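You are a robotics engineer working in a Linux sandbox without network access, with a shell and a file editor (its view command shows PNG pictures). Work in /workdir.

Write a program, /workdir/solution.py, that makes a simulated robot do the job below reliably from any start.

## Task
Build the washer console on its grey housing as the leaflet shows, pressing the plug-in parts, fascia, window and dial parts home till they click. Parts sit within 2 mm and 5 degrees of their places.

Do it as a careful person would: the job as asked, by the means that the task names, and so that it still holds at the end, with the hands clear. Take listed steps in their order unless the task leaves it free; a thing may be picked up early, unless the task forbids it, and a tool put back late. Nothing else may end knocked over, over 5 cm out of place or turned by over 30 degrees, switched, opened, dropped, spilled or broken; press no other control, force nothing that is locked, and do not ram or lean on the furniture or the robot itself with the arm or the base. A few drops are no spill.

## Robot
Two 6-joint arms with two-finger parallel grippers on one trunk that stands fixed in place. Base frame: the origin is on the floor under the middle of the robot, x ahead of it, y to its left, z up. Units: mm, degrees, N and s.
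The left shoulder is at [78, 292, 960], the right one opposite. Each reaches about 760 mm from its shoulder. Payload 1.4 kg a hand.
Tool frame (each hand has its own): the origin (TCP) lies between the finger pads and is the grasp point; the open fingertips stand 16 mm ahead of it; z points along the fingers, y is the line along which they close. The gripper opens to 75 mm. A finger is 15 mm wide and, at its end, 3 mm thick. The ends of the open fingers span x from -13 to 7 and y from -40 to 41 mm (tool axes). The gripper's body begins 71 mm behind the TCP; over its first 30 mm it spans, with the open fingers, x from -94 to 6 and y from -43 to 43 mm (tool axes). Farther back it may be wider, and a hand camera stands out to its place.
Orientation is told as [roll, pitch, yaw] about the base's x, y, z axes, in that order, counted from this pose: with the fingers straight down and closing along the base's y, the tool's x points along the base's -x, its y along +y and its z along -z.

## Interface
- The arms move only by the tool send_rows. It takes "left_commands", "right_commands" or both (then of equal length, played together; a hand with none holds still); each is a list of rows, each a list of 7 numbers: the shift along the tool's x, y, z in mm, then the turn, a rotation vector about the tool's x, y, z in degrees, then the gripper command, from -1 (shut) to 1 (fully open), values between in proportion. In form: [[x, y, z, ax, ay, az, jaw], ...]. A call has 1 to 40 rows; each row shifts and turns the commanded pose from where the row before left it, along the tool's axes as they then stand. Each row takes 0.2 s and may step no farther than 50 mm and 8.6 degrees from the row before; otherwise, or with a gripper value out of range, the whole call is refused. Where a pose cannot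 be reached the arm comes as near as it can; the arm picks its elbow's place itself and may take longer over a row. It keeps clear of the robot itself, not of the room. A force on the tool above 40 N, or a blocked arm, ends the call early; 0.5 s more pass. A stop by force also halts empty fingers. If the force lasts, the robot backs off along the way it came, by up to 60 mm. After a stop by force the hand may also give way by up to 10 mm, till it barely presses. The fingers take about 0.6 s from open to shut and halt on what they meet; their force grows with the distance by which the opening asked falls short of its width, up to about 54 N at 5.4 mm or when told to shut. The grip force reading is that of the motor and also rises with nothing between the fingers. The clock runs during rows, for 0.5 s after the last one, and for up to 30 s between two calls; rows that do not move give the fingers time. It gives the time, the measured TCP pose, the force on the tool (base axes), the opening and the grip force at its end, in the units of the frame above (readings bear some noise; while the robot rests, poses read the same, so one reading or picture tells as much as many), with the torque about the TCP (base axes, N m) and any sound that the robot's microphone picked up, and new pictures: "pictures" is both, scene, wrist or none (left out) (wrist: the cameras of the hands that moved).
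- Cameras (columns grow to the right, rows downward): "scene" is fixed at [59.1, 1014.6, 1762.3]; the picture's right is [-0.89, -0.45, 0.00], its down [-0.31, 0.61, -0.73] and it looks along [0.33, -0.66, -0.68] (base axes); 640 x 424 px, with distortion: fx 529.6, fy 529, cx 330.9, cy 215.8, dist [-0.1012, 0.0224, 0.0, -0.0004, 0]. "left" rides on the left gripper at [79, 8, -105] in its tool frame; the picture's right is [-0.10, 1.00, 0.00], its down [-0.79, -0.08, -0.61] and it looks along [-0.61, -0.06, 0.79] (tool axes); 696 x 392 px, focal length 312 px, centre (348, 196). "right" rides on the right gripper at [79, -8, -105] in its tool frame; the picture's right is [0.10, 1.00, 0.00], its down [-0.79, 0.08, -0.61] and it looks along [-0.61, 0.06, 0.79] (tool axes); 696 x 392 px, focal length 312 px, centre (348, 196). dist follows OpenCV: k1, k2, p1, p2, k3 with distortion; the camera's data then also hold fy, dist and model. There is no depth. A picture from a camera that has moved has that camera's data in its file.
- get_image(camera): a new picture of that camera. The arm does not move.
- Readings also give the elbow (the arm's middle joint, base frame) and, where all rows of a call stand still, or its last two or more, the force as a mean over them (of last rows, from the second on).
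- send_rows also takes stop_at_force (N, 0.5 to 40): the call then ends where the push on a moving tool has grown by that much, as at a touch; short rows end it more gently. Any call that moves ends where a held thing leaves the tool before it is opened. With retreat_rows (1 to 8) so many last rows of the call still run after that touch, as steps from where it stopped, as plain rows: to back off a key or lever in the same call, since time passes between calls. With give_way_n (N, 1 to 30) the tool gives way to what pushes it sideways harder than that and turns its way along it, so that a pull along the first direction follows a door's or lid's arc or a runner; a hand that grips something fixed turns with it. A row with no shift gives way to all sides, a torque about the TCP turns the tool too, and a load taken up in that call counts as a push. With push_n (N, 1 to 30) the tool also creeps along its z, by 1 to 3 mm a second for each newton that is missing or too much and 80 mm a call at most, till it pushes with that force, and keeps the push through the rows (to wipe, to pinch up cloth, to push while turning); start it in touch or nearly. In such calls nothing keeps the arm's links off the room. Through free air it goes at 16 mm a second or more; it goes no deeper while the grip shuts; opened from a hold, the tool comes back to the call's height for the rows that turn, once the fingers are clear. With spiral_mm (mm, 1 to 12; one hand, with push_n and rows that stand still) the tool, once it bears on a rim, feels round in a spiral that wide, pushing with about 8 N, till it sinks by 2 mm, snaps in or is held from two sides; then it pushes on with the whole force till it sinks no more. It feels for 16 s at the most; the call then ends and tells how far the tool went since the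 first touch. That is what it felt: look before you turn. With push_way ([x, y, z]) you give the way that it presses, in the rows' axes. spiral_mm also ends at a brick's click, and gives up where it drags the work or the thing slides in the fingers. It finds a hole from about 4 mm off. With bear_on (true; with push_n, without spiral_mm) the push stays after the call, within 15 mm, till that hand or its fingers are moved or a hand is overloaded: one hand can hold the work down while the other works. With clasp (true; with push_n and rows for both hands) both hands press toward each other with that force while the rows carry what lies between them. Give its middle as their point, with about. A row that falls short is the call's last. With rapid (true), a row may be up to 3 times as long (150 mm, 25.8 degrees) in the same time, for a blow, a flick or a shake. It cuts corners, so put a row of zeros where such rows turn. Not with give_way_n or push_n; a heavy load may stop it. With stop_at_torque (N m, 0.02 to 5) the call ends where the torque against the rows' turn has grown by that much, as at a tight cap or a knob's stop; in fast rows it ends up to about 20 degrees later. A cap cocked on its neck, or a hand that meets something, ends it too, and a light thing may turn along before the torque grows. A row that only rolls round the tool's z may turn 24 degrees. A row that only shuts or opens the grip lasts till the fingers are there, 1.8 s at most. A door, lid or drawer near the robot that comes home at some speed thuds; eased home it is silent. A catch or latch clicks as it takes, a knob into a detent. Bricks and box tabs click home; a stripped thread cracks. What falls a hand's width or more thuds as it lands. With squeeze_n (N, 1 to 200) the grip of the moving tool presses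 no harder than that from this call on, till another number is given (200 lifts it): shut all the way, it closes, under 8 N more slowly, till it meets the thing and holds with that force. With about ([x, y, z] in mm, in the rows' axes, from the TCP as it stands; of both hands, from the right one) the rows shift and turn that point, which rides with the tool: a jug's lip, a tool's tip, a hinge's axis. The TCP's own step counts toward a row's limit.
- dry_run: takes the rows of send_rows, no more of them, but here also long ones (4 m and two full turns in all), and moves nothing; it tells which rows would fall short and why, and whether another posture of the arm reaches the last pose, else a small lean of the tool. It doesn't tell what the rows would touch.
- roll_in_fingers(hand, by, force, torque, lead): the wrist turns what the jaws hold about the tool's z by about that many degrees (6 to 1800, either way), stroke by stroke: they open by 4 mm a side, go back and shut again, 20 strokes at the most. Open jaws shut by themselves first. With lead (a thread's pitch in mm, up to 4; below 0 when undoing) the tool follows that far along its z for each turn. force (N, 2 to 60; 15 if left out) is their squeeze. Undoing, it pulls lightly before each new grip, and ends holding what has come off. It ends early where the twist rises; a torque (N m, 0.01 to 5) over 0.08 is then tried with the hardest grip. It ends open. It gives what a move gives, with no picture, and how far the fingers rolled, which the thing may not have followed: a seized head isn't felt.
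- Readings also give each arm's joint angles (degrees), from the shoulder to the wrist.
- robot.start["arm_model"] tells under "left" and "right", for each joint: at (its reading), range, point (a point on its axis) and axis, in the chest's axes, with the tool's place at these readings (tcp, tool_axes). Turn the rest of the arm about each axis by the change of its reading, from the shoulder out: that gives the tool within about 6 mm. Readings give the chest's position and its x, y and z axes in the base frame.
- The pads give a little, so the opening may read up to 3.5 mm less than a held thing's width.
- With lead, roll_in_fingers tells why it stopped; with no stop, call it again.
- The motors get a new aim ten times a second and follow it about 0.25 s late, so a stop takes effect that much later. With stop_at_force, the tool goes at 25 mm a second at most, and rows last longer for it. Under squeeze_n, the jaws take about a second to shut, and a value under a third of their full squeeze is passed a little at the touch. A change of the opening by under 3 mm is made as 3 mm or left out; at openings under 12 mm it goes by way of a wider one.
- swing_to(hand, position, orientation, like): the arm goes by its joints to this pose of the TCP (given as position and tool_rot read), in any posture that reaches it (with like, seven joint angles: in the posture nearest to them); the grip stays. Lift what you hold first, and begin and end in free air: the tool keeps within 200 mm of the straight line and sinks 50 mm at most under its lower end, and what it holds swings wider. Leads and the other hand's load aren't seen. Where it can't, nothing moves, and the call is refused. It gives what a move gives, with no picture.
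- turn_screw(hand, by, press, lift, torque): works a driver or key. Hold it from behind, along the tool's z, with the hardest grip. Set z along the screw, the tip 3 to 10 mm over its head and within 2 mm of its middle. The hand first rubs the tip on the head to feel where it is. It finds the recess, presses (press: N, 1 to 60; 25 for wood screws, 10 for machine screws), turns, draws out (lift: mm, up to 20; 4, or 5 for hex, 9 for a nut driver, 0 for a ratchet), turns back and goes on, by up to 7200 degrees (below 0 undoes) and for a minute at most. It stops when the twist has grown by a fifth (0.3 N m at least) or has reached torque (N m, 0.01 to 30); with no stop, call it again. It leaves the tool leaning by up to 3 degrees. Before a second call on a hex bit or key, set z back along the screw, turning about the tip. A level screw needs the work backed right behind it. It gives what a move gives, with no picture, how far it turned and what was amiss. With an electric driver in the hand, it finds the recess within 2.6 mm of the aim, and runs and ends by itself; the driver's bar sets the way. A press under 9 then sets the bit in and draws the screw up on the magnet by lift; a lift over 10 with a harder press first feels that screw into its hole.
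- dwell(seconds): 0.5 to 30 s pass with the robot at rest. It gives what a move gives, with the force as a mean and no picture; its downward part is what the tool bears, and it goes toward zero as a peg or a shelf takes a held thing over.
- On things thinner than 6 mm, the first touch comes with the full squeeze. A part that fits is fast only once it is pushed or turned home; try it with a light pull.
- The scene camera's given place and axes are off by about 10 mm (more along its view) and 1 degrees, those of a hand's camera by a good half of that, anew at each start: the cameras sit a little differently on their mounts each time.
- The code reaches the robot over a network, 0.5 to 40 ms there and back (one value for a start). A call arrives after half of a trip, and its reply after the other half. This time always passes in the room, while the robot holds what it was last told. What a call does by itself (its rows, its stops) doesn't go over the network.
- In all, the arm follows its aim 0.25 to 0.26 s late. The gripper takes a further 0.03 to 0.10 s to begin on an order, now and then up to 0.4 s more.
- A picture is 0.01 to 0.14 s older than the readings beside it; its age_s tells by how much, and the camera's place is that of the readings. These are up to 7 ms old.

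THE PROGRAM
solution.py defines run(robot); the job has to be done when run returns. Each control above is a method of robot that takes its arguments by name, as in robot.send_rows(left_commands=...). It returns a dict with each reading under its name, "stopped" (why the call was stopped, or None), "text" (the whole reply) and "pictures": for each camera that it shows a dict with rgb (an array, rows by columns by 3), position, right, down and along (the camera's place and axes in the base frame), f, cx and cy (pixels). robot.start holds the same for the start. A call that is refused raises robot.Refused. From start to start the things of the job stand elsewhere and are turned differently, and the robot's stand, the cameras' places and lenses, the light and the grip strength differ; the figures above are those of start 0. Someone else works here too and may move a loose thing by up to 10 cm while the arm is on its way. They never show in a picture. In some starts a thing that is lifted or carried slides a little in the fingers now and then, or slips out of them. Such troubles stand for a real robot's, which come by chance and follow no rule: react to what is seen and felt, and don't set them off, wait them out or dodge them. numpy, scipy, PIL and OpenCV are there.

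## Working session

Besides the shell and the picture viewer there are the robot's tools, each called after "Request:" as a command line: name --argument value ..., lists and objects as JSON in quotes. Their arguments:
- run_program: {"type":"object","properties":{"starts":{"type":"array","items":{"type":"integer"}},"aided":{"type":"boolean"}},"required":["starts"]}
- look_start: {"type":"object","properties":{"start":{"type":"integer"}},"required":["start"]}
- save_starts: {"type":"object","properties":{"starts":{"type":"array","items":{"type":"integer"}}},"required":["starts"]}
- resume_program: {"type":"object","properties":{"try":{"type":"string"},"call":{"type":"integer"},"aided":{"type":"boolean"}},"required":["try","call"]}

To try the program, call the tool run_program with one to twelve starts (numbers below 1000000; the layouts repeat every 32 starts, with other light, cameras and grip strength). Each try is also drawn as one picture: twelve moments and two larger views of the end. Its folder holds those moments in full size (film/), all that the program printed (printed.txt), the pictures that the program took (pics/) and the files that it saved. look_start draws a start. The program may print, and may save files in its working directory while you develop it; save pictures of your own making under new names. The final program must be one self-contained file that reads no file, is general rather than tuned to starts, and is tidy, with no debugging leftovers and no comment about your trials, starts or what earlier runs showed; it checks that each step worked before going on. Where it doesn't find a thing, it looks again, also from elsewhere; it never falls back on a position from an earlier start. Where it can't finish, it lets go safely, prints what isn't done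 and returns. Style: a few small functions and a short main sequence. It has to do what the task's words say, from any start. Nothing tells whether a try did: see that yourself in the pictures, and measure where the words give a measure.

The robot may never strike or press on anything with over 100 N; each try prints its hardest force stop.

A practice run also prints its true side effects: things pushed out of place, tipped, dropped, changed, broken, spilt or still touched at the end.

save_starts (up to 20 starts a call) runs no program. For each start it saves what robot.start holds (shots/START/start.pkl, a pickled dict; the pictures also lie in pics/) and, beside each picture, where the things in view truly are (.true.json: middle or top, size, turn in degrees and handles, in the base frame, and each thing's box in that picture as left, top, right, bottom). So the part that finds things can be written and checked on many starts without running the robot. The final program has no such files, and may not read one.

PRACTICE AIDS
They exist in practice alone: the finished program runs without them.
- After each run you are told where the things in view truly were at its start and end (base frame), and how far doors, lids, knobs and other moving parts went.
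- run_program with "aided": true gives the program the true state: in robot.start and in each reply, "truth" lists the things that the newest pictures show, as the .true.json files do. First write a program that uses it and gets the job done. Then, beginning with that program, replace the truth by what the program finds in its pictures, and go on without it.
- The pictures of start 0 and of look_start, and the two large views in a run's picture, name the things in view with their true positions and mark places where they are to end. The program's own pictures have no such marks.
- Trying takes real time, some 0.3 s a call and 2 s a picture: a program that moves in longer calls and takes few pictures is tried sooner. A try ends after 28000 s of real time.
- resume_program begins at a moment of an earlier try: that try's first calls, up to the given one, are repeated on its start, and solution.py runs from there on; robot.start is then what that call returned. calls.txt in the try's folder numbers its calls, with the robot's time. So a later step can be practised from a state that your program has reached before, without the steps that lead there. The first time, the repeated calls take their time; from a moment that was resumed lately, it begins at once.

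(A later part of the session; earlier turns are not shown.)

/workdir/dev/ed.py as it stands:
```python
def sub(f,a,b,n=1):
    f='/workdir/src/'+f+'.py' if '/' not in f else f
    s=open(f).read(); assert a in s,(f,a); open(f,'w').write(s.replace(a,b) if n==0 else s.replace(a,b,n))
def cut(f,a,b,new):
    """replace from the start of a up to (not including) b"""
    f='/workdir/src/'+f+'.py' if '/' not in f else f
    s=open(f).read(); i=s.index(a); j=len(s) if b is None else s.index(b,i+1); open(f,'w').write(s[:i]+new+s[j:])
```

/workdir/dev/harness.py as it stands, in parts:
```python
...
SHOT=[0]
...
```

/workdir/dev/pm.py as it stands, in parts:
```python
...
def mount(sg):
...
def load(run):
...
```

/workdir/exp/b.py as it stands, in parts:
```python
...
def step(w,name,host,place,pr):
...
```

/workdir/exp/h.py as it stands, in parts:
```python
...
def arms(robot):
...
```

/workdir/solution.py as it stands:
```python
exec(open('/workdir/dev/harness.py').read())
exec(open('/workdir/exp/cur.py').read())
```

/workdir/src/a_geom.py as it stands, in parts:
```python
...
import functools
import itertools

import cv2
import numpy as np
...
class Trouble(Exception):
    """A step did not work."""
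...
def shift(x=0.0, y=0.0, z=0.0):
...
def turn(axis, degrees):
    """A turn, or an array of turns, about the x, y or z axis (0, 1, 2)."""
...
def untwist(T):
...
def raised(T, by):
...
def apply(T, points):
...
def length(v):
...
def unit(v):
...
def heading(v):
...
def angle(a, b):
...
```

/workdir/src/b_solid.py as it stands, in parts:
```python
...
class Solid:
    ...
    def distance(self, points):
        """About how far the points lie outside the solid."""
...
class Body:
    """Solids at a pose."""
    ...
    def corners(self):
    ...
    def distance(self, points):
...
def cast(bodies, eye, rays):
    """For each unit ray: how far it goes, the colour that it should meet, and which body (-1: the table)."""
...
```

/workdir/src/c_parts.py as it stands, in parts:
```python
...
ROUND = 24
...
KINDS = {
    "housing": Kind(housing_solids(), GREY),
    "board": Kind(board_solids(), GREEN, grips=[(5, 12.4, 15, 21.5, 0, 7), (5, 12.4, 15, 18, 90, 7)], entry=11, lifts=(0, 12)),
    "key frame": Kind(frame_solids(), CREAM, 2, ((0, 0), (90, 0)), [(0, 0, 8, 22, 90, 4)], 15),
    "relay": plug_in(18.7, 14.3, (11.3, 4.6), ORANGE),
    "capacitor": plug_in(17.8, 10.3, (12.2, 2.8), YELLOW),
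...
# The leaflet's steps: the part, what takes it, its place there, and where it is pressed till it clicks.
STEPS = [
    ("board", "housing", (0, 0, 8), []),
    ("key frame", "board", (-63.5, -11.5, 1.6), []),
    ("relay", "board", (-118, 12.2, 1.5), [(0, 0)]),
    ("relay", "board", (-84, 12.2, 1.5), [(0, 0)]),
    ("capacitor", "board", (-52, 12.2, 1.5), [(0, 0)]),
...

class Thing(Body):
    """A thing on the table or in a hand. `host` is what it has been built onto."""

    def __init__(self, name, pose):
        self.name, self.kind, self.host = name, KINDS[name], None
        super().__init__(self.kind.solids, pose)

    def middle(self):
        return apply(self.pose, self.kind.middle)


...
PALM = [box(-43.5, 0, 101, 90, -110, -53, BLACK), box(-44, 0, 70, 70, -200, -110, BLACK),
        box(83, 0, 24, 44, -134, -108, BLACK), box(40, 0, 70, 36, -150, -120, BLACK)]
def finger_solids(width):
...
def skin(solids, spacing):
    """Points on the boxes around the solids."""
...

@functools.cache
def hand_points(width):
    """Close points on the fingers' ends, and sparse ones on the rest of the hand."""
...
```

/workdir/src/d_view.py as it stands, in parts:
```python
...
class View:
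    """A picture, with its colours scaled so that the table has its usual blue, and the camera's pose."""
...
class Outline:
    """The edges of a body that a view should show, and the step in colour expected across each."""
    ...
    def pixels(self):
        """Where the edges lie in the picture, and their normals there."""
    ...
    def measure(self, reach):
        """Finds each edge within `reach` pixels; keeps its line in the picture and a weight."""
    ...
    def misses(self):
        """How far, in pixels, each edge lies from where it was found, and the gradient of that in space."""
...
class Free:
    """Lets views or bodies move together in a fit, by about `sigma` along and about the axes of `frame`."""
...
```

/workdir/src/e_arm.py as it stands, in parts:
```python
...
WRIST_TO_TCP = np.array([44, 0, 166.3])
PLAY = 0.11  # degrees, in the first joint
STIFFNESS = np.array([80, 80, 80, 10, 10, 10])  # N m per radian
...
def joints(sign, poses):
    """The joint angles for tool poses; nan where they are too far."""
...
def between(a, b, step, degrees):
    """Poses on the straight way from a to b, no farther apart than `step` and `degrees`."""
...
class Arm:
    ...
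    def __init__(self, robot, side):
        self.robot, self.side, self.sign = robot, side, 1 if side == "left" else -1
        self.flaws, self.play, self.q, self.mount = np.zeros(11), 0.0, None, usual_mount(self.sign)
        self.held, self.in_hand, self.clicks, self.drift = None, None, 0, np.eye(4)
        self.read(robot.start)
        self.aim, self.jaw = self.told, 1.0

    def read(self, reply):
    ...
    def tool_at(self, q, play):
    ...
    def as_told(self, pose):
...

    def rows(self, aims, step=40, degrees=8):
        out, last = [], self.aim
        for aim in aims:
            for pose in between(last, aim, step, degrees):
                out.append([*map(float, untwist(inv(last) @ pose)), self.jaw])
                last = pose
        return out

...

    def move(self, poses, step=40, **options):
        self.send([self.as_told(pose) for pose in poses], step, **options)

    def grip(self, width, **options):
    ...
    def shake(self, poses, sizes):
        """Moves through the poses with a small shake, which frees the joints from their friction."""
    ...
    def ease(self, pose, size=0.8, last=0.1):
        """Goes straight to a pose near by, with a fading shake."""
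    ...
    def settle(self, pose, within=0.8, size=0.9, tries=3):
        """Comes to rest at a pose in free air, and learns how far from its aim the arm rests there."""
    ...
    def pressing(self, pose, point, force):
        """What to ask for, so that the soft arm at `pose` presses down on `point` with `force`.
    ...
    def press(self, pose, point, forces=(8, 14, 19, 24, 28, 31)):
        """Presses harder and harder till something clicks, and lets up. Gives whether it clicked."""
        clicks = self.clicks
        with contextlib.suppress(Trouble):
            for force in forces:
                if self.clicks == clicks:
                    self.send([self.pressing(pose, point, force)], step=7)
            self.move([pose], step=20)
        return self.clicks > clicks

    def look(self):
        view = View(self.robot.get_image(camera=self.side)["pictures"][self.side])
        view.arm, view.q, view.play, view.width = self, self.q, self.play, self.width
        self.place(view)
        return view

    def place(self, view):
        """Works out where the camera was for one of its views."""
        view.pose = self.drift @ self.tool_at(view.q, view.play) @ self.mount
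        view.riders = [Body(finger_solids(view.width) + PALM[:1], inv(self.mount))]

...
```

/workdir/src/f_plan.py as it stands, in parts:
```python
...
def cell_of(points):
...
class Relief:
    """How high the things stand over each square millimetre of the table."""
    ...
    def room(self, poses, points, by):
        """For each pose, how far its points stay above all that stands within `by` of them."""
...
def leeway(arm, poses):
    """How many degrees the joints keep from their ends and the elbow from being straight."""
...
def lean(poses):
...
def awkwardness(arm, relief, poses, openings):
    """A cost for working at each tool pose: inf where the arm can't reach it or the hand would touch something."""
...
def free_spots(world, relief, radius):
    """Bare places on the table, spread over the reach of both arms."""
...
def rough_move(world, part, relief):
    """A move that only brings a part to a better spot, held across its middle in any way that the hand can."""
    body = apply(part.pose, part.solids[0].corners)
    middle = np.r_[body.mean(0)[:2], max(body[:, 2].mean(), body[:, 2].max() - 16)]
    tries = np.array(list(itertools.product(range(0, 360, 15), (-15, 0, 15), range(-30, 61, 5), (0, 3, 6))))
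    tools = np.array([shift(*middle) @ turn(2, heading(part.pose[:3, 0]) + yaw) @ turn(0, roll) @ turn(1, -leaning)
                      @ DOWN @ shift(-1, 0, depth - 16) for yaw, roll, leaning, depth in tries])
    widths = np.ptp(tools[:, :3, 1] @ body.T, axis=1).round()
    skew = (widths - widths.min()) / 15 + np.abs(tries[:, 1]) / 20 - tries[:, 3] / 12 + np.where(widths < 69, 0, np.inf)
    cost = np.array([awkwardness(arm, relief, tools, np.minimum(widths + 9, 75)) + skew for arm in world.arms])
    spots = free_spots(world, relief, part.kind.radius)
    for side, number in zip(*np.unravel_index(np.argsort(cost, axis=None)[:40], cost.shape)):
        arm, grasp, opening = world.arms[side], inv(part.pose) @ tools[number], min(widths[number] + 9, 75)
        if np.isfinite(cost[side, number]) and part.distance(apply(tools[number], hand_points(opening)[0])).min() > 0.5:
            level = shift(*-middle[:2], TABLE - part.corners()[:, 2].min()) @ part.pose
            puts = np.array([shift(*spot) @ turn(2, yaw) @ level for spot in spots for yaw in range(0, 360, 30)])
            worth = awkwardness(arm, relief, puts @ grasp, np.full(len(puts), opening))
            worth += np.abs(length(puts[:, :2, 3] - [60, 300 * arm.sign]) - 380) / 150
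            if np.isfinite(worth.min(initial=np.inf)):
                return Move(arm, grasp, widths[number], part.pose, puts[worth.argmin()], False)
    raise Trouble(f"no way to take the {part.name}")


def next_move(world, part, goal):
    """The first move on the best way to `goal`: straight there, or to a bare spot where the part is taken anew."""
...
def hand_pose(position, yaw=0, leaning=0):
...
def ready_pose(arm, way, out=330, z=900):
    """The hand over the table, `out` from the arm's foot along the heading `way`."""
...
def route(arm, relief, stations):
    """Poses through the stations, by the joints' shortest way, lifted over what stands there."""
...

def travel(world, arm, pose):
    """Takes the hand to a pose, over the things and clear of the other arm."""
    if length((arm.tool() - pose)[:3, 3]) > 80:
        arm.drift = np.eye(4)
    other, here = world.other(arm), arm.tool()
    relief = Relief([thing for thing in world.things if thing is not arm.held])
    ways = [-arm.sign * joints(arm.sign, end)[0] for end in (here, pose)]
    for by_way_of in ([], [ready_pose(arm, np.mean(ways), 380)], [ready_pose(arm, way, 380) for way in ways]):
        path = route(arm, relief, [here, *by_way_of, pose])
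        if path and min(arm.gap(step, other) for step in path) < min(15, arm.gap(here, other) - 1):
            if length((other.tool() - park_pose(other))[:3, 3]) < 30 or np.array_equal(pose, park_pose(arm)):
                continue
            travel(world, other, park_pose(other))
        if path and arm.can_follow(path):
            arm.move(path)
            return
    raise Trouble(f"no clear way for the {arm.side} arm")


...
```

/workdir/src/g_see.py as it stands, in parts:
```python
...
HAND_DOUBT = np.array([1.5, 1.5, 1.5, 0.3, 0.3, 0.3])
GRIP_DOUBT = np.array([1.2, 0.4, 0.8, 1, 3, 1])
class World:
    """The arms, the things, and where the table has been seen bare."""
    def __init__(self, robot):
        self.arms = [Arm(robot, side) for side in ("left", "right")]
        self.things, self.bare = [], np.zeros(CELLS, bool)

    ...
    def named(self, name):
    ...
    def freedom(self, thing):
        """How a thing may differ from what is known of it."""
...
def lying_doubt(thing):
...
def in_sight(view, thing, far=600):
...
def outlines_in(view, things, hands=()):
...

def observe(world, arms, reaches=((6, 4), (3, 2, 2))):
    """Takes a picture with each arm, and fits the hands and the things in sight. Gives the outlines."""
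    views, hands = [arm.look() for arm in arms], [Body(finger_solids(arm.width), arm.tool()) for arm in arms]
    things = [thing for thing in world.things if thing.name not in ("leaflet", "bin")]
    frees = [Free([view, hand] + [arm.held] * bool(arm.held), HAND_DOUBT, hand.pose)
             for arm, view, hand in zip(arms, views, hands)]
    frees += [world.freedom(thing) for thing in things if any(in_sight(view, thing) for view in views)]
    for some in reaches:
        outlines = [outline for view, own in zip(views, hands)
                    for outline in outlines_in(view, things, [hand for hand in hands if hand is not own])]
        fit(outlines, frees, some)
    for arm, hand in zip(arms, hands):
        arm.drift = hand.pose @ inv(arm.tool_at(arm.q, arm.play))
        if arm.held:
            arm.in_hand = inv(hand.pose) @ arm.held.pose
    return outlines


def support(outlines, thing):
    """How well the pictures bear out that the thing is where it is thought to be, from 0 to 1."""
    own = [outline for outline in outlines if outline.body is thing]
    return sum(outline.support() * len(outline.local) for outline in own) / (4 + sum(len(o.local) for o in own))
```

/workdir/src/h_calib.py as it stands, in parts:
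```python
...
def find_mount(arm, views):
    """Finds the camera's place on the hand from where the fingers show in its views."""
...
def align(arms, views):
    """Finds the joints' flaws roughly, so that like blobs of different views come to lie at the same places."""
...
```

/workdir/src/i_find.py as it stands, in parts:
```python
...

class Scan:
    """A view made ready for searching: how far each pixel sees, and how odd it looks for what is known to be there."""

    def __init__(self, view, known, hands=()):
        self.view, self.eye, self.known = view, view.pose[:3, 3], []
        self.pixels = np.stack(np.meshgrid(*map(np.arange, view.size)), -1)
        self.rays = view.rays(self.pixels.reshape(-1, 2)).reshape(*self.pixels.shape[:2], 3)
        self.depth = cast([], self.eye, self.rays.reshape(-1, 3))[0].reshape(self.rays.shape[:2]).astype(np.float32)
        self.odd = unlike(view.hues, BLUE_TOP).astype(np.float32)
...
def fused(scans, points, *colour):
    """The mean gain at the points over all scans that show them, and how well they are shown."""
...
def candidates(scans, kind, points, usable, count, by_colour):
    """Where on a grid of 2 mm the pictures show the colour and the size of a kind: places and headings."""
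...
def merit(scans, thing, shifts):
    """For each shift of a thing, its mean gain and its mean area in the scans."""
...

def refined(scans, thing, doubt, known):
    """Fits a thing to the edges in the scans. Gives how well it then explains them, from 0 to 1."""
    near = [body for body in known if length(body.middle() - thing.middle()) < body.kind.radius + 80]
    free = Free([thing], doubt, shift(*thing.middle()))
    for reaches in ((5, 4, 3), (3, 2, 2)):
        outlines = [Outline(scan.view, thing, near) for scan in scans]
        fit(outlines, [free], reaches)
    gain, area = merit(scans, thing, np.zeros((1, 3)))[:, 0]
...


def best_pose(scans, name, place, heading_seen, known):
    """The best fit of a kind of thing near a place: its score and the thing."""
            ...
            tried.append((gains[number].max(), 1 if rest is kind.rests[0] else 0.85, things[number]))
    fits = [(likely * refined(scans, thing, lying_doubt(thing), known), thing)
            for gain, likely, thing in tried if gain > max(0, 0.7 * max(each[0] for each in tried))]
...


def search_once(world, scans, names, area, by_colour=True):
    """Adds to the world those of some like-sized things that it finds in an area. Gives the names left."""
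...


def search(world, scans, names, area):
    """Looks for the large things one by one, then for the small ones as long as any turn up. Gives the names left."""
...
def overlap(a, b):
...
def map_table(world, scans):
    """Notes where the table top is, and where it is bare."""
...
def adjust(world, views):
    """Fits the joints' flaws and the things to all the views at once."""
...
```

```bash
cd /workdir; cp -r src dev/src1; cat > /tmp/e.py <<'E'
exec(open('/workdir/dev/ed.py').read())
sub('a_geom','import itertools\n','import itertools\nimport re\n')
# ---- arm
cut('e_arm','    def rows(self','    def move(self','''    def rows(self, poses):
        return [[*map(float, untwist(inv(a) @ b)), self.jaw] for a, b in itertools.pairwise([self.aim, *poses])]

    def send(self, aims, step=40, **options):
        """Moves through poses as the robot reads them."""
        poses = [pose for a, b in itertools.pairwise([self.aim, *aims]) for pose in between(a, b, step, 8)]
        for some in (poses[first:first + 40] for first in range(0, len(poses), 40)):
            self.read(self.robot.send_rows(**{self.side + "_commands": self.rows(some)}, **options))
            self.clicks += any(sound in str(self.reply.get("heard")) for sound in ("click", "snap"))
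            short = re.search(r"out of reach.*?row (\\d+)", self.reply["text"])
            self.aim = self.told if self.reply["stopped"] else some[int(short[1]) - 1 if short else -1]
            if self.reply["stopped"] or short:
                raise Trouble(self.reply["stopped"] or "a pose is out of reach")

    def can_follow(self, poses):
        rows = self.rows([self.as_told(pose) for pose in poses[::-1 - len(poses) // 40][::-1]])
        return "short" not in self.robot.dry_run(**{self.side + "_commands": rows})["text"]

''')
cut('e_arm','        clicks = self.clicks\n','    def place(self','''        clicks = self.clicks
        with contextlib.suppress(Trouble):
            for force in forces:
                if self.clicks == clicks:
                    self.send([self.pressing(pose, point, force)], step=7)
        self.move([pose], step=20)
        return self.clicks > clicks

    def look(self, reply=None):
        """Takes a picture, or the one in a reply."""
        view = View((reply or self.robot.get_image(camera=self.side))["pictures"][self.side])
        view.arm, view.q, view.play, view.width = self, self.q, self.play, self.width
        self.view = view
        self.place(view)
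        return view

''')
sub('e_arm','self.held, self.in_hand, self.clicks, self.drift = None, None, 0, np.eye(4)','self.held, self.in_hand, self.view, self.clicks, self.drift = None, None, None, 0, np.eye(4)')
sub('e_arm','PLAY = 0.11','NARROW = -0.8  # the jaw command with which the fingers hide least\nPLAY = 0.11')
# ---- plan
cut('f_plan','def travel(world',None,'''def clear_route(world, arm, pose):
    """Poses that take the hand to `pose` over the things and clear of the other arm, or None."""
    other, here = world.other(arm), arm.tool()
    relief = Relief([thing for thing in world.things if thing is not arm.held])
    ways = [-arm.sign * joints(arm.sign, end)[0] for end in (here, pose)]
    least = min(15, arm.gap(here, other) - 3)
    for by_way_of in ([], [ready_pose(arm, np.mean(ways), 380)], [ready_pose(arm, way, 380) for way in ways],
                      [ready_pose(arm, way, 260, 940) for way in ways]):
        path = route(arm, relief, [here, *by_way_of, pose])
        if path and min(arm.gap(step, other) for step in path) > least and arm.can_follow(path):
            return path
    return None


def travel(world, arm, pose):
    """Takes the hand to a pose. The other arm makes way, unless it holds something."""
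    if length((arm.tool() - pose)[:3, 3]) > 80:
        arm.drift = np.eye(4)
    other, path = world.other(arm), clear_route(world, arm, pose)
    if not path and not other.held and (aside := clear_route(world, other, park_pose(other))):
        other.move(aside)
        path = clear_route(world, arm, pose)
    if not path:
        raise Trouble(f"no clear way for the {arm.side} arm")
    arm.move(path)


def park_pose(arm):
    return ready_pose(arm, 50 * arm.sign, 280, 920)


def park(world, arm):
    if length((arm.tool() - park_pose(arm))[:3, 3]) > 30:
        travel(world, arm, park_pose(arm))


def viewpoints(world, arm, point, ups, outs=(120, 150, 190, 240, 300, 380)):
    """Poses of the hand, clear of the things, in which its camera shows a point; and the camera's places."""
    eyes = point + np.array([(out * np.cos(a), out * np.sin(a), up) for a in np.radians(range(0, 360, 15)) for out in outs for up in ups])
    stances = [hand_pose((0, 0, 0), yaw, leaning) @ shift(*-arm.mount[:3, 3]) for yaw in range(-36, 37, 12) for leaning in range(-20, 51, 10)]
    poses = (np.array([shift(*eye) @ turn(2, heading(point - eye)) for eye in eyes])[:, None] @ stances).reshape(-1, 4, 4)
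    eyes = np.repeat(eyes, len(stances), axis=0)
    x, y, z = np.einsum("nji,nj->in", (poses @ arm.mount)[:, :3, :3], point - eyes)
    across, down = np.abs(x / z), y / z
    fair = np.flatnonzero((across < 0.8) & (down > -0.42) & (down < np.clip(across - 0.35, -0.15, 0.3)) & (leeway(arm, poses) > 6))
    relief = Relief([thing for thing in world.things if thing is not world.other(arm).held])
    fair = fair[relief.room(poses[fair], np.vstack(hand_points(8))[::3], 20) > 25]
    fair = fair[np.argsort(across[fair])]
    return poses[fair], eyes[fair]


def watch_poses(world, arm, holder, place):
    """Poses from which `arm` sees well, from the side, how the other arm's load meets its place. The best come first."""
    part, work = holder.held, place @ inv(holder.in_hand)
    marks = apply(raised(place, part.kind.entry), part.kind.foot)
    bodies = [thing for thing in world.things if thing is not part]
    bodies += [Body(finger_solids(holder.width) + PALM, raised(work, part.kind.entry)), Body(part.solids, raised(place, part.kind.entry))]
    poses, eyes = viewpoints(world, arm, marks.mean(0), (115, 150, 200))
    sights, own = marks.mean(0) - eyes, unit(marks.mean(0) - (work @ holder.mount)[:3, 3])
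    worth = length(np.cross(unit(sights), own)) * length(unit(sights)[:, :2]) ** 0.5 / length(sights)
    found = {}
    for number in np.argsort(-worth, kind="stable"):
        if len(found) > 2 and worth[number] < max(seen for seen, _ in found.values()):
            break
        eye, to = tuple(eyes[number]), marks - eyes[number]
        if eye not in found and min(arm.gap(poses[number], holder, raised(work, up)) for up in (0, 50)) > 25:
            shown = cast(bodies, eyes[number], unit(to))[0] > length(to) - 2 * part.kind.foot_size
            found[eye] = worth[number] * (shown.mean() + 0.1), poses[number]
    return [pose for _, pose in sorted(found.values(), key=lambda pair: -pair[0])]
''')
# ---- see
sub('g_see','self.things, self.bare = [], np.zeros(CELLS, bool)','self.things, self.table, self.bare = [], np.zeros(CELLS, bool), np.zeros(CELLS, bool)')
cut('g_see','def observe(','def support(','''def observe(world, arms):
    """Takes a picture with each arm, and fits the hands and the things in sight. Gives the outlines."""
    views, hands = [arm.look() for arm in arms], [Body(finger_solids(arm.width), arm.tool()) for arm in arms]
    things = [thing for thing in world.things if not thing.kind.rough]
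    frees = [Free([view, hand] + [arm.held] * bool(arm.held), HAND_DOUBT, hand.pose)
             for arm, view, hand in zip(arms, views, hands)]
    frees += [world.freedom(thing) for thing in things if any(in_sight(view, thing) for view in views)]
    for reaches in ((8, 6), (5, 4), (3, 2, 2)):
        outlines = [outline for view, own in zip(views, hands)
                    for outline in outlines_in(view, things, [hand for hand in hands if hand is not own])]
        fit(outlines, frees, reaches)
    for arm, hand in zip(arms, hands):
        arm.drift = hand.pose @ inv(arm.tool_at(arm.q, arm.play))
        if arm.held:
            arm.in_hand = inv(hand.pose) @ arm.held.pose
    return outlines


''')
open('/workdir/src/g_see.py','a').write('''

def refit(views, thing, doubt, frame, others):
    """Fits one thing to the edges in some views. Gives its support."""
    near = [body for body in others if not isinstance(body, Thing) or length(body.middle() - thing.middle()) < body.kind.radius + 80]
    free = Free([thing], doubt, frame)
    for reaches in ((5, 4, 3), (3, 2, 2)):
        outlines = [Outline(view, thing, near) for view in views]
        fit(outlines, [free], reaches)
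    return support(outlines, thing)


def best_guess(world, arms, thing, guesses, doubt, frame):
    """Fits a thing to the arms' last views from each guess, and keeps the best, favouring the first. Gives its support."""
    others = [other for other in world.things if other is not thing] + [arm.hand() for arm in arms[1:] and arms]
    fits = []
    for thing.pose in guesses:
        fits.append((refit([arm.view for arm in arms], thing, doubt, frame, others) - 0.05 * bool(fits), thing.pose))
    found, thing.pose = max(fits, key=lambda pair: pair[0])
    return found
''')
# ---- find
cut('i_find','def refined(','def best_pose(','''def explained(scans, thing):
    """How well a thing's outline and colours explain what is odd in the scans, from 0 to 1."""
    gain, area = merit(scans, thing, np.zeros((1, 3)))[:, 0]
    return max(gain / (area + 20), 0) ** 0.5


def refined(scans, thing, known, doubt=None):
    """Fits a thing to the edges in the scans. Gives its score, from 0 to 1."""
    edges = refit([scan.view for scan in scans], thing, lying_doubt(thing) if doubt is None else doubt, shift(*thing.middle()), known)
    return explained(scans, thing) * (0.5 if thing.kind.rough else edges)


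''')
sub('i_find','refined(scans, thing, lying_doubt(thing), known), thing)','refined(scans, thing, known), thing)')
cut('i_find','def search_once(','def search(world','''def leaning(scans, thing, known):
    """The best fit of a small thing that may lean on another: its score and the thing."""
    relief, points = Relief(known), skin(thing.solids, 3)
    points = points[Body(thing.solids, np.eye(4)).distance(points) < 0.5]
    shifts, tried = np.array([(x, y, 0) for x in range(-2, 3) for y in range(-2, 3)]) * 2, []
    for way, tilt in itertools.product(range(0, 360, 45), (15, 35)):
        pose = shift(*thing.middle()) @ turn(2, way) @ turn(1, tilt) @ turn(2, -way) @ shift(*-thing.middle()) @ thing.pose
        guess = Thing(thing.name, raised(pose, -relief.room(pose[None], points, 0)[0]))
        gains = merit(scans, guess, shifts)[0]
        guess.pose = shift(*shifts[gains.argmax()]) @ guess.pose
        tried.append((gains.max(), guess))
    fits = [(0.85 * refined(scans, guess, known, np.array([2, 2, 2, 8, 8, 8])), guess)
            for _, guess in sorted(tried, key=lambda pair: -pair[0])[:4]]
    return max(fits, key=lambda pair: pair[0])


def fits_in(world, scans, names, area, by_colour, lifts=None):
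    """Scores and things: where in an area some like-sized things may be, the likeliest first."""
    known = [body for body in scans[0].known if isinstance(body, Thing)]
    grid = np.dstack(np.meshgrid(*[np.arange(a, b, 2.0) for a, b in zip(*area)], indexing="ij"))
    large = KINDS[names[0]].large
    under = Relief([thing for thing in known if not (large or thing.kind.rough)])
    floor = np.dstack([grid, ndimage.median_filter(under.top[cell_of(grid)], 5)])
    usable = world.table[cell_of(grid)] & (large or fused(scans, floor + 5 * UP)[0] > 0.2)
    fits = [best_pose(scans, name, floor[cell] + lift * UP, yaw, known)
            for name in sorted(set(names)) for lift in lifts or KINDS[name].lifts
            for cell, yaw in candidates(scans, KINDS[name], floor + (lift + KINDS[name].level) * UP, usable, names.count(name) + 3, by_colour)]
    return sorted(fits, key=lambda pair: -pair[0])


def search_once(world, scans, names, area, by_colour=True):
    """Adds to the world those of some like-sized things that it finds in an area. Gives the names left."""
    found, left = [], list(names)
    for score, thing in fits_in(world, scans, names, area, by_colour):
        if score > FOUND and thing.name in left and not any(overlap(thing, other) for other in found):
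            found.append(thing)
            left.remove(thing.name)
    world.things += found
    for scan, thing in itertools.product(scans, found):
        scan.add(thing)
    return left


''')
sub('i_find','class Scan:','FOUND = 0.24  # the least score of a thing that is truly there\n\n\nclass Scan:')
E
python3 /tmp/e.py
cat > src/j_look.py <<'E'


# ---------------------------------------------------------------- looking over the table

NAMES = [step[0] for step in STEPS] + ["housing", "plug tray", "dial tray", "board rest", "leaflet", "bin"]
WHOLE = (170, -720), (1060, 720)
# The left hand's poses, mirrored for the right: the arm's heading, how far out, height, yaw and lean.
SURVEY = [(0, 200, 900, 0, -20), (0, 280, 950, -30, 0), (20, 440, 900, -90, -20), (-20, 440, 900, -60, 0),
          (-35, 330, 860, 0, 40), (-20, 440, 1000, 30, 20), (0, 360, 950, 30, 0), (0, 360, 950, 90, -20),
          (-20, 360, 950, 90, -20)]


def survey(world):
    """Looks over the table with both hands, calibrates the arms by what they see, and finds the things."""
    views = [arm.look(arm.robot.start) for arm in world.arms]
    for arm in world.arms[::-1]:
        park(world, arm)
    for arm in world.arms:
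        arm.jaw = NARROW
        for way, out, z, yaw, leaning in SURVEY:
            with contextlib.suppress(Trouble):
                travel(world, arm, shift(60, 300 * arm.sign) @ turn(2, way * arm.sign) @ hand_pose((out, 0, z), yaw * arm.sign, leaning))
                views.append(arm.look())
        park(world, arm)
        find_mount(arm, [view for view in views if view.arm is arm])
    align(world.arms, views)
    for large in (True, False):
        map_table(world, [Scan(view, []) for view in views])
        search(world, [Scan(view, world.things) for view in views], [name for name in NAMES if KINDS[name].large == large], WHOLE)
        adjust(world, views)


def look_around(world, point, up, count=3):
    """Views of a point from about `up` above it and from different sides, by the nearer of the free hands."""
    views = []
    for arm in sorted(world.arms, key=lambda arm: -arm.sign * point[1]):
        if views or arm.held:
            continue
        poses, eyes = viewpoints(world, arm, point, (up, up + 50), (60, 110, 160, 220, 300, 380))
        sights, arm.jaw = unit(eyes - point), NARROW
        worth = sights[:, 2] ** 0.5 / length(eyes - point)
        while len(views) < count and worth.max(initial=0) > 1e-4:
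            best = worth.argmax()
            worth *= np.minimum(length(sights - sights[best]) / 0.9, 1)
            with contextlib.suppress(Trouble):
                travel(world, arm, poses[best])
                observe(world, [arm])
                views.append(arm.view)
    return views


def sweep(world):
    """Close views of the whole table."""
    return [view for y in (-480, -290, -100, 100, 290, 480) for x in (280, 470, 660)
            for view in look_around(world, np.array([x, y, TABLE]), 200, 1)]


def look_for(world, names, views):
    """Searches some views for things that are not known yet."""
    if views:
        search(world, [Scan(view, world.things) for view in views], names, WHOLE)


def unknown(world):
    """The names of the parts that haven't been found."""
    wanted = collections.Counter(NAMES[:len(STEPS) + 1])
    return list((wanted - collections.Counter(thing.name for thing in world.things)).elements())


def topmost(world, thing):
    """The large thing that shows best of a thing and what is built onto it."""
    return max((each for each in world.group(thing) if each is thing or each.kind.bulk > 5000), key=lambda each: each.middle()[2])


def find_again(world, thing):
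    """Finds a thing anew, with all that is built onto it: where it was, else farther off, else anywhere."""
    group, marker, views = world.group(thing), topmost(world, thing), []
    known = [other for other in world.things if other not in group]
    for up, reach in ((140, 30), (240, 160), (None, 0)):
        views += look_around(world, marker.middle(), up + marker.kind.radius / 2) if up else sweep(world)
        scans = [Scan(view, known) for view in views]
        area = marker.middle()[:2] + np.array([[-1], [1]]) * (reach + marker.kind.radius) if up else WHOLE
        same = Thing(marker.name, marker.pose)
        fits = [(refined(scans, same, known), same)] if scans else [(0, same)]
        for by_colour in (True, False):
            if scans and max(score for score, _ in fits) < (FOUND + 0.1 if marker.kind.large or not by_colour else 1):
                fits += fits_in(world, scans, [marker.name], area, by_colour, [marker.pose[2, 3] - TABLE] * bool(marker.host))
        score, found = max(fits, key=lambda pair: pair[0])
        if 0.1 < score < 0.5 and not marker.kind.large and min(other.distance(found.corners()).min() for other in known) < 6:
            score, found = max((score, found), leaning(scans, found, known), key=lambda pair: pair[0])
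        if score > FOUND:
            move = found.pose @ inv(marker.pose)
            for each in group:
                each.pose = move @ each.pose
            return
    raise Trouble(f"the {thing.name} can't be found")


def check_there(world, arm, thing):
    """Looks at a loose thing, and gives up on it if it is not where it was."""
    edges = support(observe(world, [arm]), thing)
    if edges * explained([Scan(arm.view, [other for other in world.things if other is not thing])], thing) < 0.15:
        raise Trouble(f"the {thing.name} has moved")


def check_load(world, eyes):
    """Looks at what the first of the arms holds, and finds it anew if it has slid in the fingers."""
    arm, part = eyes[0], eyes[0].held
    outlines = observe(world, eyes)
    tool, swing = arm.tool(), min(12, 250 / part.kind.radius)
    guesses = [tool @ shift(5 * x, 0, 5 * z) @ turn(1, swing * pitch) @ arm.in_hand
               for x, z, pitch in itertools.product((0, -1, 1), repeat=3)]
    before = part.pose
    edges = best_guess(world, eyes, part, guesses, GRIP_DOUBT * [2, 1, 2, 1, 2, 1], tool)
    if misfit(part, before).max() > 1.5:
        arm.in_hand = inv(tool) @ part.pose
        return observe(world, eyes)
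    part.pose = before
    return outlines


def misfit(part, place):
    """How far a part's foot is beside its place and above it, at the worst."""
    foot = part.kind.foot
    off = apply(inv(place) @ part.pose, foot) - foot
    return np.array([length(off[:, :2].mean(0) if part.kind.turns == ROUND else off[:, :2]).max(), off[:, 2].max()])
E
cat > src/k_work.py <<'E'


# ---------------------------------------------------------------- handling the parts

SQUEEZE = 30
ASIDE = [(0, 0), (0, 0), (1.2, 0), (-1.2, 0), (0, 1.2), (0, -1.2)]


def take(world, part, move):
    """Grips a part and lifts it."""
    arm, part.pose = move.arm, move.pick
    arm.grip(move.width + 9)
    travel(world, arm, raised(part.pose @ move.grasp, 40))
    check_there(world, arm, part)
    arm.settle(raised(part.pose @ move.grasp, 14), within=1.5)
    check_there(world, arm, part)
    arm.settle(part.pose @ move.grasp, size=0.8)
    arm.grip(0, squeeze_n=SQUEEZE)
    if not 0.75 * move.width - 1 < arm.width < move.width + 3:
        arm.grip(move.width + 9)
        raise Trouble(f"the {part.name} is not in the fingers")
    arm.held, arm.in_hand = part, inv(arm.tool()) @ part.pose
    arm.in_hand[1, 3] -= (arm.in_hand @ move.grasp)[1, 3]
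    arm.move([raised(arm.tool(), 35)], step=12)
    observe(world, [arm])


def carry(world, arm, pose):
    travel(world, arm, pose @ inv(arm.in_hand))


def let_go(arm, gap):
    """Opens the fingers by `gap` and lifts them clear."""
    arm.held = None
    arm.grip(arm.width + gap)
    arm.ease(raised(arm.tool(), 10), 0.4)
    arm.move([raised(arm.tool(), 22)], step=12)


def set_down(world, arm, pose):
    """Stands the held part on the table."""
    part = arm.held
    carry(world, arm, raised(pose, 25))
    check_load(world, [arm])
    if not np.isfinite(room_at(world, arm, raised(pose, 2))):
        pose = standing(arm.tool() @ arm.in_hand)
    arm.settle(raised(pose, 8) @ inv(arm.in_hand), within=1.5)
    observe(world, [arm])
    arm.ease(raised(pose, -1.5) @ inv(arm.in_hand), 0.6)
    part.pose = raised(part.pose, TABLE - part.corners()[:, 2].min())
    let_go(arm, 9)


def call_watcher(world, arm, place):
    """Brings the other hand to where it can watch the work. Gives the arms that look on."""
    other = world.other(arm)
    other.jaw = NARROW
    for pose in watch_poses(world, other, arm, place)[:4]:
        with contextlib.suppress(Trouble):
            travel(world, other, pose)
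            return [arm, other]
    return [arm]


def line_up(world, eyes, place):
    """Holds the part at `place()` till the pictures no longer change where the hand has to be."""
    arm = eyes[0]
    for _ in range(4):
        before = arm.as_told(place() @ inv(arm.in_hand))
        arm.settle(place() @ inv(arm.in_hand), tries=2)
        observe(world, eyes)
        if length((arm.as_told(place() @ inv(arm.in_hand)) - before)[:2, 3]) < 0.8:
            return


def lower(arm, place, high, low):
    """Lowers the held part with a small shake, which helps it to find its way in."""
    steps = int(high - low)
    heights = np.r_[np.linspace(high, low, steps), low, low, low]
    arm.shake([raised(place, height) @ inv(arm.in_hand) for height in heights], [0.5] * steps + [0.35, 0.2, 0])


def fit_in(world, arm, host, seat, clicks):
    """Puts the held part into its seat on `host`, and presses it till it clicks if it is of that kind."""
    part, kind, heard, eyes = arm.held, arm.held.kind, arm.clicks, [arm]
    carry(world, arm, raised(host.pose @ seat, kind.entry + 20))
    for aside in ASIDE:
        if len(eyes) == 1:
            eyes = call_watcher(world, arm, host.pose @ seat)
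        base = topmost(world, world.named("housing")[0])
        if support(check_load(world, eyes), base) < 0.15:
            raise Trouble(f"the {base.name} has moved")
        line_up(world, eyes, lambda: raised(host.pose @ shift(*aside) @ seat, kind.entry + 3.5))
        lower(arm, host.pose @ shift(*aside) @ seat, kind.entry + 3.5, kind.loose - 3)
        observe(world, eyes)
        beside, above = misfit(part, host.pose @ seat)
        if clicks and arm.clicks == heard and beside < 2 and above < kind.entry + 1.5:
            park(world, world.other(arm))
            eyes = [arm]
            arm.press(host.pose @ seat @ inv(arm.in_hand), apply(host.pose @ seat, (*clicks, 0)))
        if arm.clicks > heard if clicks else above < kind.loose + 2.5:
            let_go(arm, 5)
            return eyes
        arm.ease(raised(host.pose @ seat, kind.entry + 8) @ inv(arm.in_hand), 0.5)
    raise Trouble(f"the {part.name} does not go in")


def check_seated(world, eyes, part, host, seat):
    """Makes sure that a part which doesn't click has gone all the way down."""
    part.pose, part.host = host.pose @ seat, host
    observe(world, eyes)
    guesses = [raised(part.pose, height) for height in (0, 4, 8, 12)]
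    edges = best_guess(world, eyes, part, guesses, np.r_[1, 1, 1.5, np.full(3, 40 / part.kind.radius)], shift(*part.middle()))
    if edges < 0.2 or misfit(part, host.pose @ seat)[1] > 3:
        part.host = None
        raise Trouble(f"the {part.name} is not down in its place")


def put_aside(world, arm):
    """Stands the held part on the nearest bare spot, as it lies in the fingers if need be."""
    part, relief = arm.held, Relief([thing for thing in world.things if thing is not arm.held])
    level = shift(*-part.middle()[:2]) @ standing(part)
    puts = np.array([shift(*spot) @ turn(2, yaw) @ level for spot in free_spots(world, relief, part.kind.radius) for yaw in range(0, 360, 30)])
    cost = awkwardness(arm, relief, raised(puts, 2) @ inv(arm.in_hand), np.full(len(puts), round(arm.width) + 6))
    cost += length(puts[:, :3, 3] - part.pose[:3, 3]) / 300 + length(puts[:, :3, 0] - part.pose[:3, 0])
    if not np.isfinite(cost.min(initial=np.inf)):
        raise Trouble(f"no place for the {part.name}")
    set_down(world, arm, puts[cost.argmin()])


def recover(world):
    """Lifts the hands clear, and puts down what they still hold."""
    for arm in world.arms:
        with contextlib.suppress(Trouble):
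            arm.send([arm.aim] * 3)
            if arm.held and arm.width < 4:
                arm.held.pose, arm.held = standing(arm.held), None
            if arm.tool()[2, 3] < TABLE + 90:
                arm.move([raised(arm.tool(), 30)], step=10)
    for arm in world.arms:
        if arm.held:
            with contextlib.suppress(Trouble):
                put_aside(world, arm)


def install(world, name, host_name, place, clicks):
    """One step of the leaflet. It tries anew, from a fresh look, whenever something goes wrong."""
    last = None
    for _ in range(12):
        try:
            if unknown(world).count(name) > sum(thing.host is None for thing in world.named(name)) or host_name in unknown(world):
                look_for(world, unknown(world), sweep(world))
            loose = [thing for thing in world.named(name) if not thing.host]
            if not loose or not world.named(host_name):
                break
            part, host = min(loose, key=lambda thing: thing.middle()[0]), world.named(host_name)[0]
            if last:
                find_again(world, world.named("housing")[0])
            find_again(world, part)
            move = next_move(world, part, host.pose @ shift(*place))
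            seat = inv(host.pose) @ raised(move.put, -part.kind.loose)
            take(world, part, move)
            if not move.final:
                set_down(world, move.arm, move.put)
                continue
            eyes = fit_in(world, move.arm, host, seat, clicks)
            if clicks:
                part.pose, part.host = host.pose @ seat, host
            else:
                check_seated(world, eyes, part, host, seat)
            return
        except Trouble as trouble:
            last = trouble
            recover(world)
    raise Trouble(str(last or f"the {name} was not found"))


def run(robot):
    world, to_do = World(robot), list(STEPS)
    try:
        survey(world)
        if unknown(world):
            look_for(world, unknown(world), sweep(world))
        while to_do:
            install(world, *to_do[0])
            to_do.pop(0)
    except Trouble as trouble:
        print(f"Stopped: {trouble}. Not built in: {', '.join(step[0] for step in to_do)}.")
    for arm in world.arms:
        with contextlib.suppress(Trouble):
            park(world, arm)
E
cat > /tmp/e.py <<'E'
exec(open('/workdir/dev/ed.py').read())
import re
s=open('/workdir/src/c_parts.py').read()
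i=s.index('STEPS = ['); j=s.index('class Thing')
s=s[:i]+re.sub(r'\[\((\d+), (\d+)\)\]\)',r'(\1, \2))',s[i:j]).replace(', [])',', None)').replace('(0, 17)','(0, 0)')+s[j:]
open('/workdir/src/c_parts.py','w').write(s)
sub('k_work','''    if not np.isfinite(room_at(world, arm, raised(pose, 2))):
        pose = standing(arm.tool() @ arm.in_hand)
''','''    if not has_room(world, arm, raised(pose, 2)):
        pose = standing(part)
''')
sub('k_work','''            raise Trouble(f"the {base.name} has moved")
''','''            raise Trouble(f"the {base.name} has moved")
        if not has_room(world, arm, raised(host.pose @ seat, kind.loose)):
            raise Trouble(f"the {part.name} has slid too far in the fingers")
''')
sub('f_plan','@functools.cache\ndef grasps','''def has_room(world, arm, place):
    """Whether the arm can bring the part that it holds to `place`."""
    tool, relief = (place @ inv(arm.in_hand))[None], Relief([thing for thing in world.things if thing is not arm.held])
    close, sparse = hand_points(round(arm.width))
    return leeway(arm, tool)[0] > -1 and relief.room(tool, close, 0)[0] > -2.5 and relief.room(tool, sparse, 3)[0] > -1


def standing(part):
    """A part's pose when it is moved straight down to the table."""
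    return raised(part.pose, TABLE - part.corners()[:, 2].min())


@functools.cache
def grasps''')
sub('f_plan',"level = shift(*-middle[:2], TABLE - part.corners()[:, 2].min()) @ part.pose","level = shift(*-middle[:2]) @ standing(part)")
sub('k_work',"part.pose = raised(part.pose, TABLE - part.corners()[:, 2].min())","part.pose = standing(part)")
E
python3 /tmp/e.py; sed -n '/^STEPS/,/^]/p' src/c_parts.py
```

```text
STEPS = [
    ("board", "housing", (0, 0, 8), None),
    ("key frame", "board", (-63.5, -11.5, 1.6), None),
    ("relay", "board", (-118, 12.2, 1.5), (0, 0)),
    ("relay", "board", (-84, 12.2, 1.5), (0, 0)),
    ("capacitor", "board", (-52, 12.2, 1.5), (0, 0)),
    ("buzzer", "board", (-25, 12.2, 1.5), (0, 0)),
    ("display", "board", (46, 0, 8.6), (0, 6)),
    ("rotor", "board", (110, 0, 1.5), (0, 0)),
    ("light ring", "board", (110, 0, 1.6), None),
    *[(colour + " key", "key frame", (x + 63.5, 0, 2), None)
      for colour, (x, _) in zip(("red", "blue", "grey", "grey", "grey", "green"), KEYS)],
    ("fascia", "housing", (0, 0, 3.3), (0, 0)),
    ("window", "fascia", (46, 0, 28.6), (0, 0)),
    ("bezel", "fascia", (110, 0, 27), (0, 0)),
    ("knob", "rotor", (0, 0, 33.5), (0, 0)),
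    ("cap", "knob", (0, 0, 14), (0, 0)),
]
```

```bash
cd /workdir; df -h /workdir | tail -1; du -sh runs; cat > dev/trace.py <<'E'


# ======================= dev only: logging, overlays, checkpoints
import os,pickle,time
np.set_printoptions(precision=1,suppress=True,linewidth=200)
CALLS=[0]; SHOT=[0]
def P(*a): print(f'{CALLS[0]:4d}',*[f'{x:.2f}' if isinstance(x,(float,np.floating)) else x for x in a],flush=True)
class Spy:
    def __init__(s,robot): s.r=robot; s.start=robot.start; s.Refused=robot.Refused; s.truth=None
    def __getattr__(s,k):
        f=getattr(s.r,k)
        def g(**kw):
            CALLS[0]+=1; r=f(**kw)
            if k=='get_image': s.truth=r.get('truth')
            if k!='dry_run' and (r.get('heard') or r.get('stopped')): P('   #',r.get('heard') or '',r.get('stopped') or '')
            if k!='dry_run' and 'out of reach' in r.get('text',''): P('   #',[l for l in r['text'].split('\n') if 'out of reach' in l])
            return r
        return g
def draw(view,outs,s=2,g=0.7):
    im=cv2.resize((255*(view.rgb.clip(0,255)/255)**g).astype(np.uint8)[:,:,::-1].copy(),None,fx=s,fy=s,interpolation=cv2.INTER_CUBIC)
    for o in outs:
        if not len(o.local): continue
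        o.measure(2); m=o.misses()[0]; at=o.pixels()[0]
        for (x,y),w,e in zip((at+.5)*s-.5,o.weight,m):
            cv2.circle(im,(int(round(x*8)),int(round(y*8))),8,(0,255,0) if w>.2 and abs(e)<.8 else (0,0,255),-1,cv2.LINE_AA,3)
    return im
def wrap_fn(name,after=None,before=None,cls=None):
    f=getattr(cls,name) if cls else globals()[name]
    def g(*a,**k):
        b=before(*a,**k) if before else None
        r=f(*a,**k)
        if after: after(r,b,*a,**k)
        return r
    setattr(cls,name,g) if cls else globals().__setitem__(name,g)
def _obs(outs,b,world,arms):
    os.makedirs('my',exist_ok=True)
    for i,a in enumerate(arms): cv2.imwrite(f'my/{CALLS[0]-len(arms)+1+i:04d}.jpg',draw(a.view,[o for o in outs if o.view is a.view]),[1,80])
    P('      obs',*[f'{x.side[0]} drift {untwist(inv(x.tool_at(x.q,x.play))@x.tool())}'+(f' sup {support(outs,x.held):.2f}' if x.held else '') for x in arms])
wrap_fn('observe',_obs)
def checkpoint(world,tag):
    st=dict(n=CALLS[0],bare=np.packbits(world.bare),table=np.packbits(world.table),things=[(t.name,t.pose,world.things.index(t.host) if t.host else None) for t in world.things],
      arms=[{k:(world.things.index(v) if k=='held' and v else v) for k,v in a.__dict__.items() if k not in('robot','reply','view')} for a in world.arms])
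    pickle.dump(st,open(f'cp_{st["n"]}.pkl','wb')); P('CHECKPOINT',tag,f'cpu {time.process_time():.0f}')
def restore(robot,path):
    st=pickle.load(open(path,'rb')); CALLS[0]=st['n']; w=World.__new__(World)
    w.things=[Thing(n,p) for n,p,h in st['things']]; w.bare,w.table=(np.unpackbits(st[k])[:CELLS.prod()].reshape(CELLS).astype(bool) for k in('bare','table'))
    for t,(n,p,h) in zip(w.things,st['things']): t.host=None if h is None else w.things[h]
    w.arms=[]
    for d in st['arms']:
        a=Arm.__new__(Arm); a.__dict__.update(d); a.robot=robot; a.held=None if d['held'] is None else w.things[d['held']]; w.arms.append(a)
    return w
def where(t): return f'{t.name} {t.middle().round()} yaw {heading(t.pose[:3,0]):.0f} tilt {angle(t.pose[:3,2],UP):.0f}'
def _tr(self,*a): Exception.__init__(self,*a); P('TROUBLE',*a)
Trouble.__init__=_tr
wrap_fn('survey',lambda r,b,w:(P('SURVEY unknown',unknown(w),*[where(t) for t in w.things if t.name in('housing','board','fascia')]),checkpoint(w,'survey')))
wrap_fn('install',lambda r,b,w,name,*a:checkpoint(w,'DONE '+name))
wrap_fn('sweep',lambda r,b,w:P('SWEEP',len(r)))
LAST={}
wrap_fn('refined',lambda r,b,s,t,*a:LAST.__setitem__(t.pose.tobytes(),r))
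def _fa(r,b,w,t):
    m=topmost(w,t); P('  found',where(t),f'moved {length(t.middle()-apply(b,t.kind.middle)):.1f} {angle(b[:3,2],t.pose[:3,2]):.0f} best {max(LAST.values()):.2f}')
wrap_fn('find_again',_fa,lambda w,t:(LAST.clear(),t.pose.copy())[1])
wrap_fn('next_move',lambda m,b,w,part,goal:P('MOVE',part.name,m.arm.side,f'w {m.width:.0f}','final' if m.final else f'via {m.put[:2,3].round()} tilt {angle(m.put[:3,2],UP):.0f}',f'leans {lean(m.pick@m.grasp):.0f} {lean(m.put@m.grasp):.0f}'))
wrap_fn('take',lambda r,b,w,part,m:P('  taken w',m.arm.width,'in hand',untwist(m.arm.in_hand@m.grasp)))
wrap_fn('explained',lambda r,b,*a:LAST.__setitem__('e',0) or globals().__setitem__('EXPL',r))
wrap_fn('support',lambda r,b,o,t:globals().__setitem__('SUP',r))
wrap_fn('check_there',lambda r,b,w,a,t:P('    there edges',SUP,'share',EXPL,'moved',t.middle()-b),lambda w,a,t:t.middle())
wrap_fn('check_load',lambda r,b,w,e:P('    load',untwist(e[0].in_hand@inv(b)),'sup',support(r,e[0].held),'base',support(r,topmost(w,w.named('housing')[0])),'w',e[0].width),lambda w,e:e[0].in_hand.copy())
wrap_fn('call_watcher',lambda r,b,w,a,pl:P('    watcher',(r[1].tool()@r[1].mount)[:3,3]-pl[:3,3] if len(r)>1 else None))
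wrap_fn('line_up',lambda r,b,w,e,pl:P('    lined',untwist(inv(pl())@e[0].held.pose)))
_misfit=misfit
def misfit(part,place):
    import sys
    r=_misfit(part,place); c=sys._getframe(1).f_code.co_name
    if c!='check_load': P('    misfit',c,r,untwist(inv(place)@part.pose))
    return r
wrap_fn('best_guess',lambda r,b,w,arms,t,g,*a:P('    guess',r,untwist(inv(g[0])@t.pose)))
wrap_fn('pressing',before=lambda a,pose,pt,f:P(f'      press {f}',(a.tool()-pose)[:3,3],a.force),cls=Arm)
wrap_fn('press',lambda r,b,a,pose,pt:P('    PRESS',r),cls=Arm)
wrap_fn('recover',lambda r,b,w:P('  recovered'))
wrap_fn('put_aside',before=lambda w,a:P('  put aside',a.held.name))
_run=run
RESUME=None
def run(robot):
    spy=Spy(robot)
    if not RESUME: return _run(spy)
    w=restore(spy,RESUME)
    for step in STEPS[sum(t.host is not None for t in w.things):][:UPTO]: install(w,*step)
    for a in w.arms: park(w,a)
E
cat > dev/build.sh <<'E'
#!/bin/bash
# build.sh            final program;  build.sh t   with tracing;  build.sh t CHECKPOINT [steps]  resume
cd /workdir; cat src/[a-z]_*.py > solution.py
[ -n "$1" ] && cat dev/trace.py >> solution.py
[ -n "$2" ] && echo "RESUME='$(realpath $2)'; UPTO=${3:-99}" >> solution.py
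python3 -c "import ast;ast.parse(open('solution.py').read())"; wc -l solution.py
E
chmod +x dev/build.sh; cat > /tmp/e.py <<'E'
exec(open('/workdir/dev/ed.py').read())
sub('k_work','''            look_for(world, unknown(world), sweep(world))
        while''','''            look_for(world, unknown(world), sweep(world))
        while''')
sub('k_work','''            seat = inv(host.pose) @ raised(move.put, -part.kind.loose)
''','''            seat, lay_at = inv(host.pose) @ raised(move.put, -part.kind.loose), part.middle()
''')
sub('k_work','''                check_seated(world, eyes, part, host, seat)
''','''                check_seated(world, eyes, part, host, seat)
            if name == "board" and not world.named("board rest"):
                look_for(world, ["board rest"], look_around(world, lay_at, 220))
''')
E
python3 /tmp/e.py; dev/build.sh t; python3 -m pyflakes solution.py 2>&1 | head
```

```text
/dev/vda        252G  2.4G   79G   3% /
790M	runs
1917 solution.py
python3.13: No module named pyflakes
```

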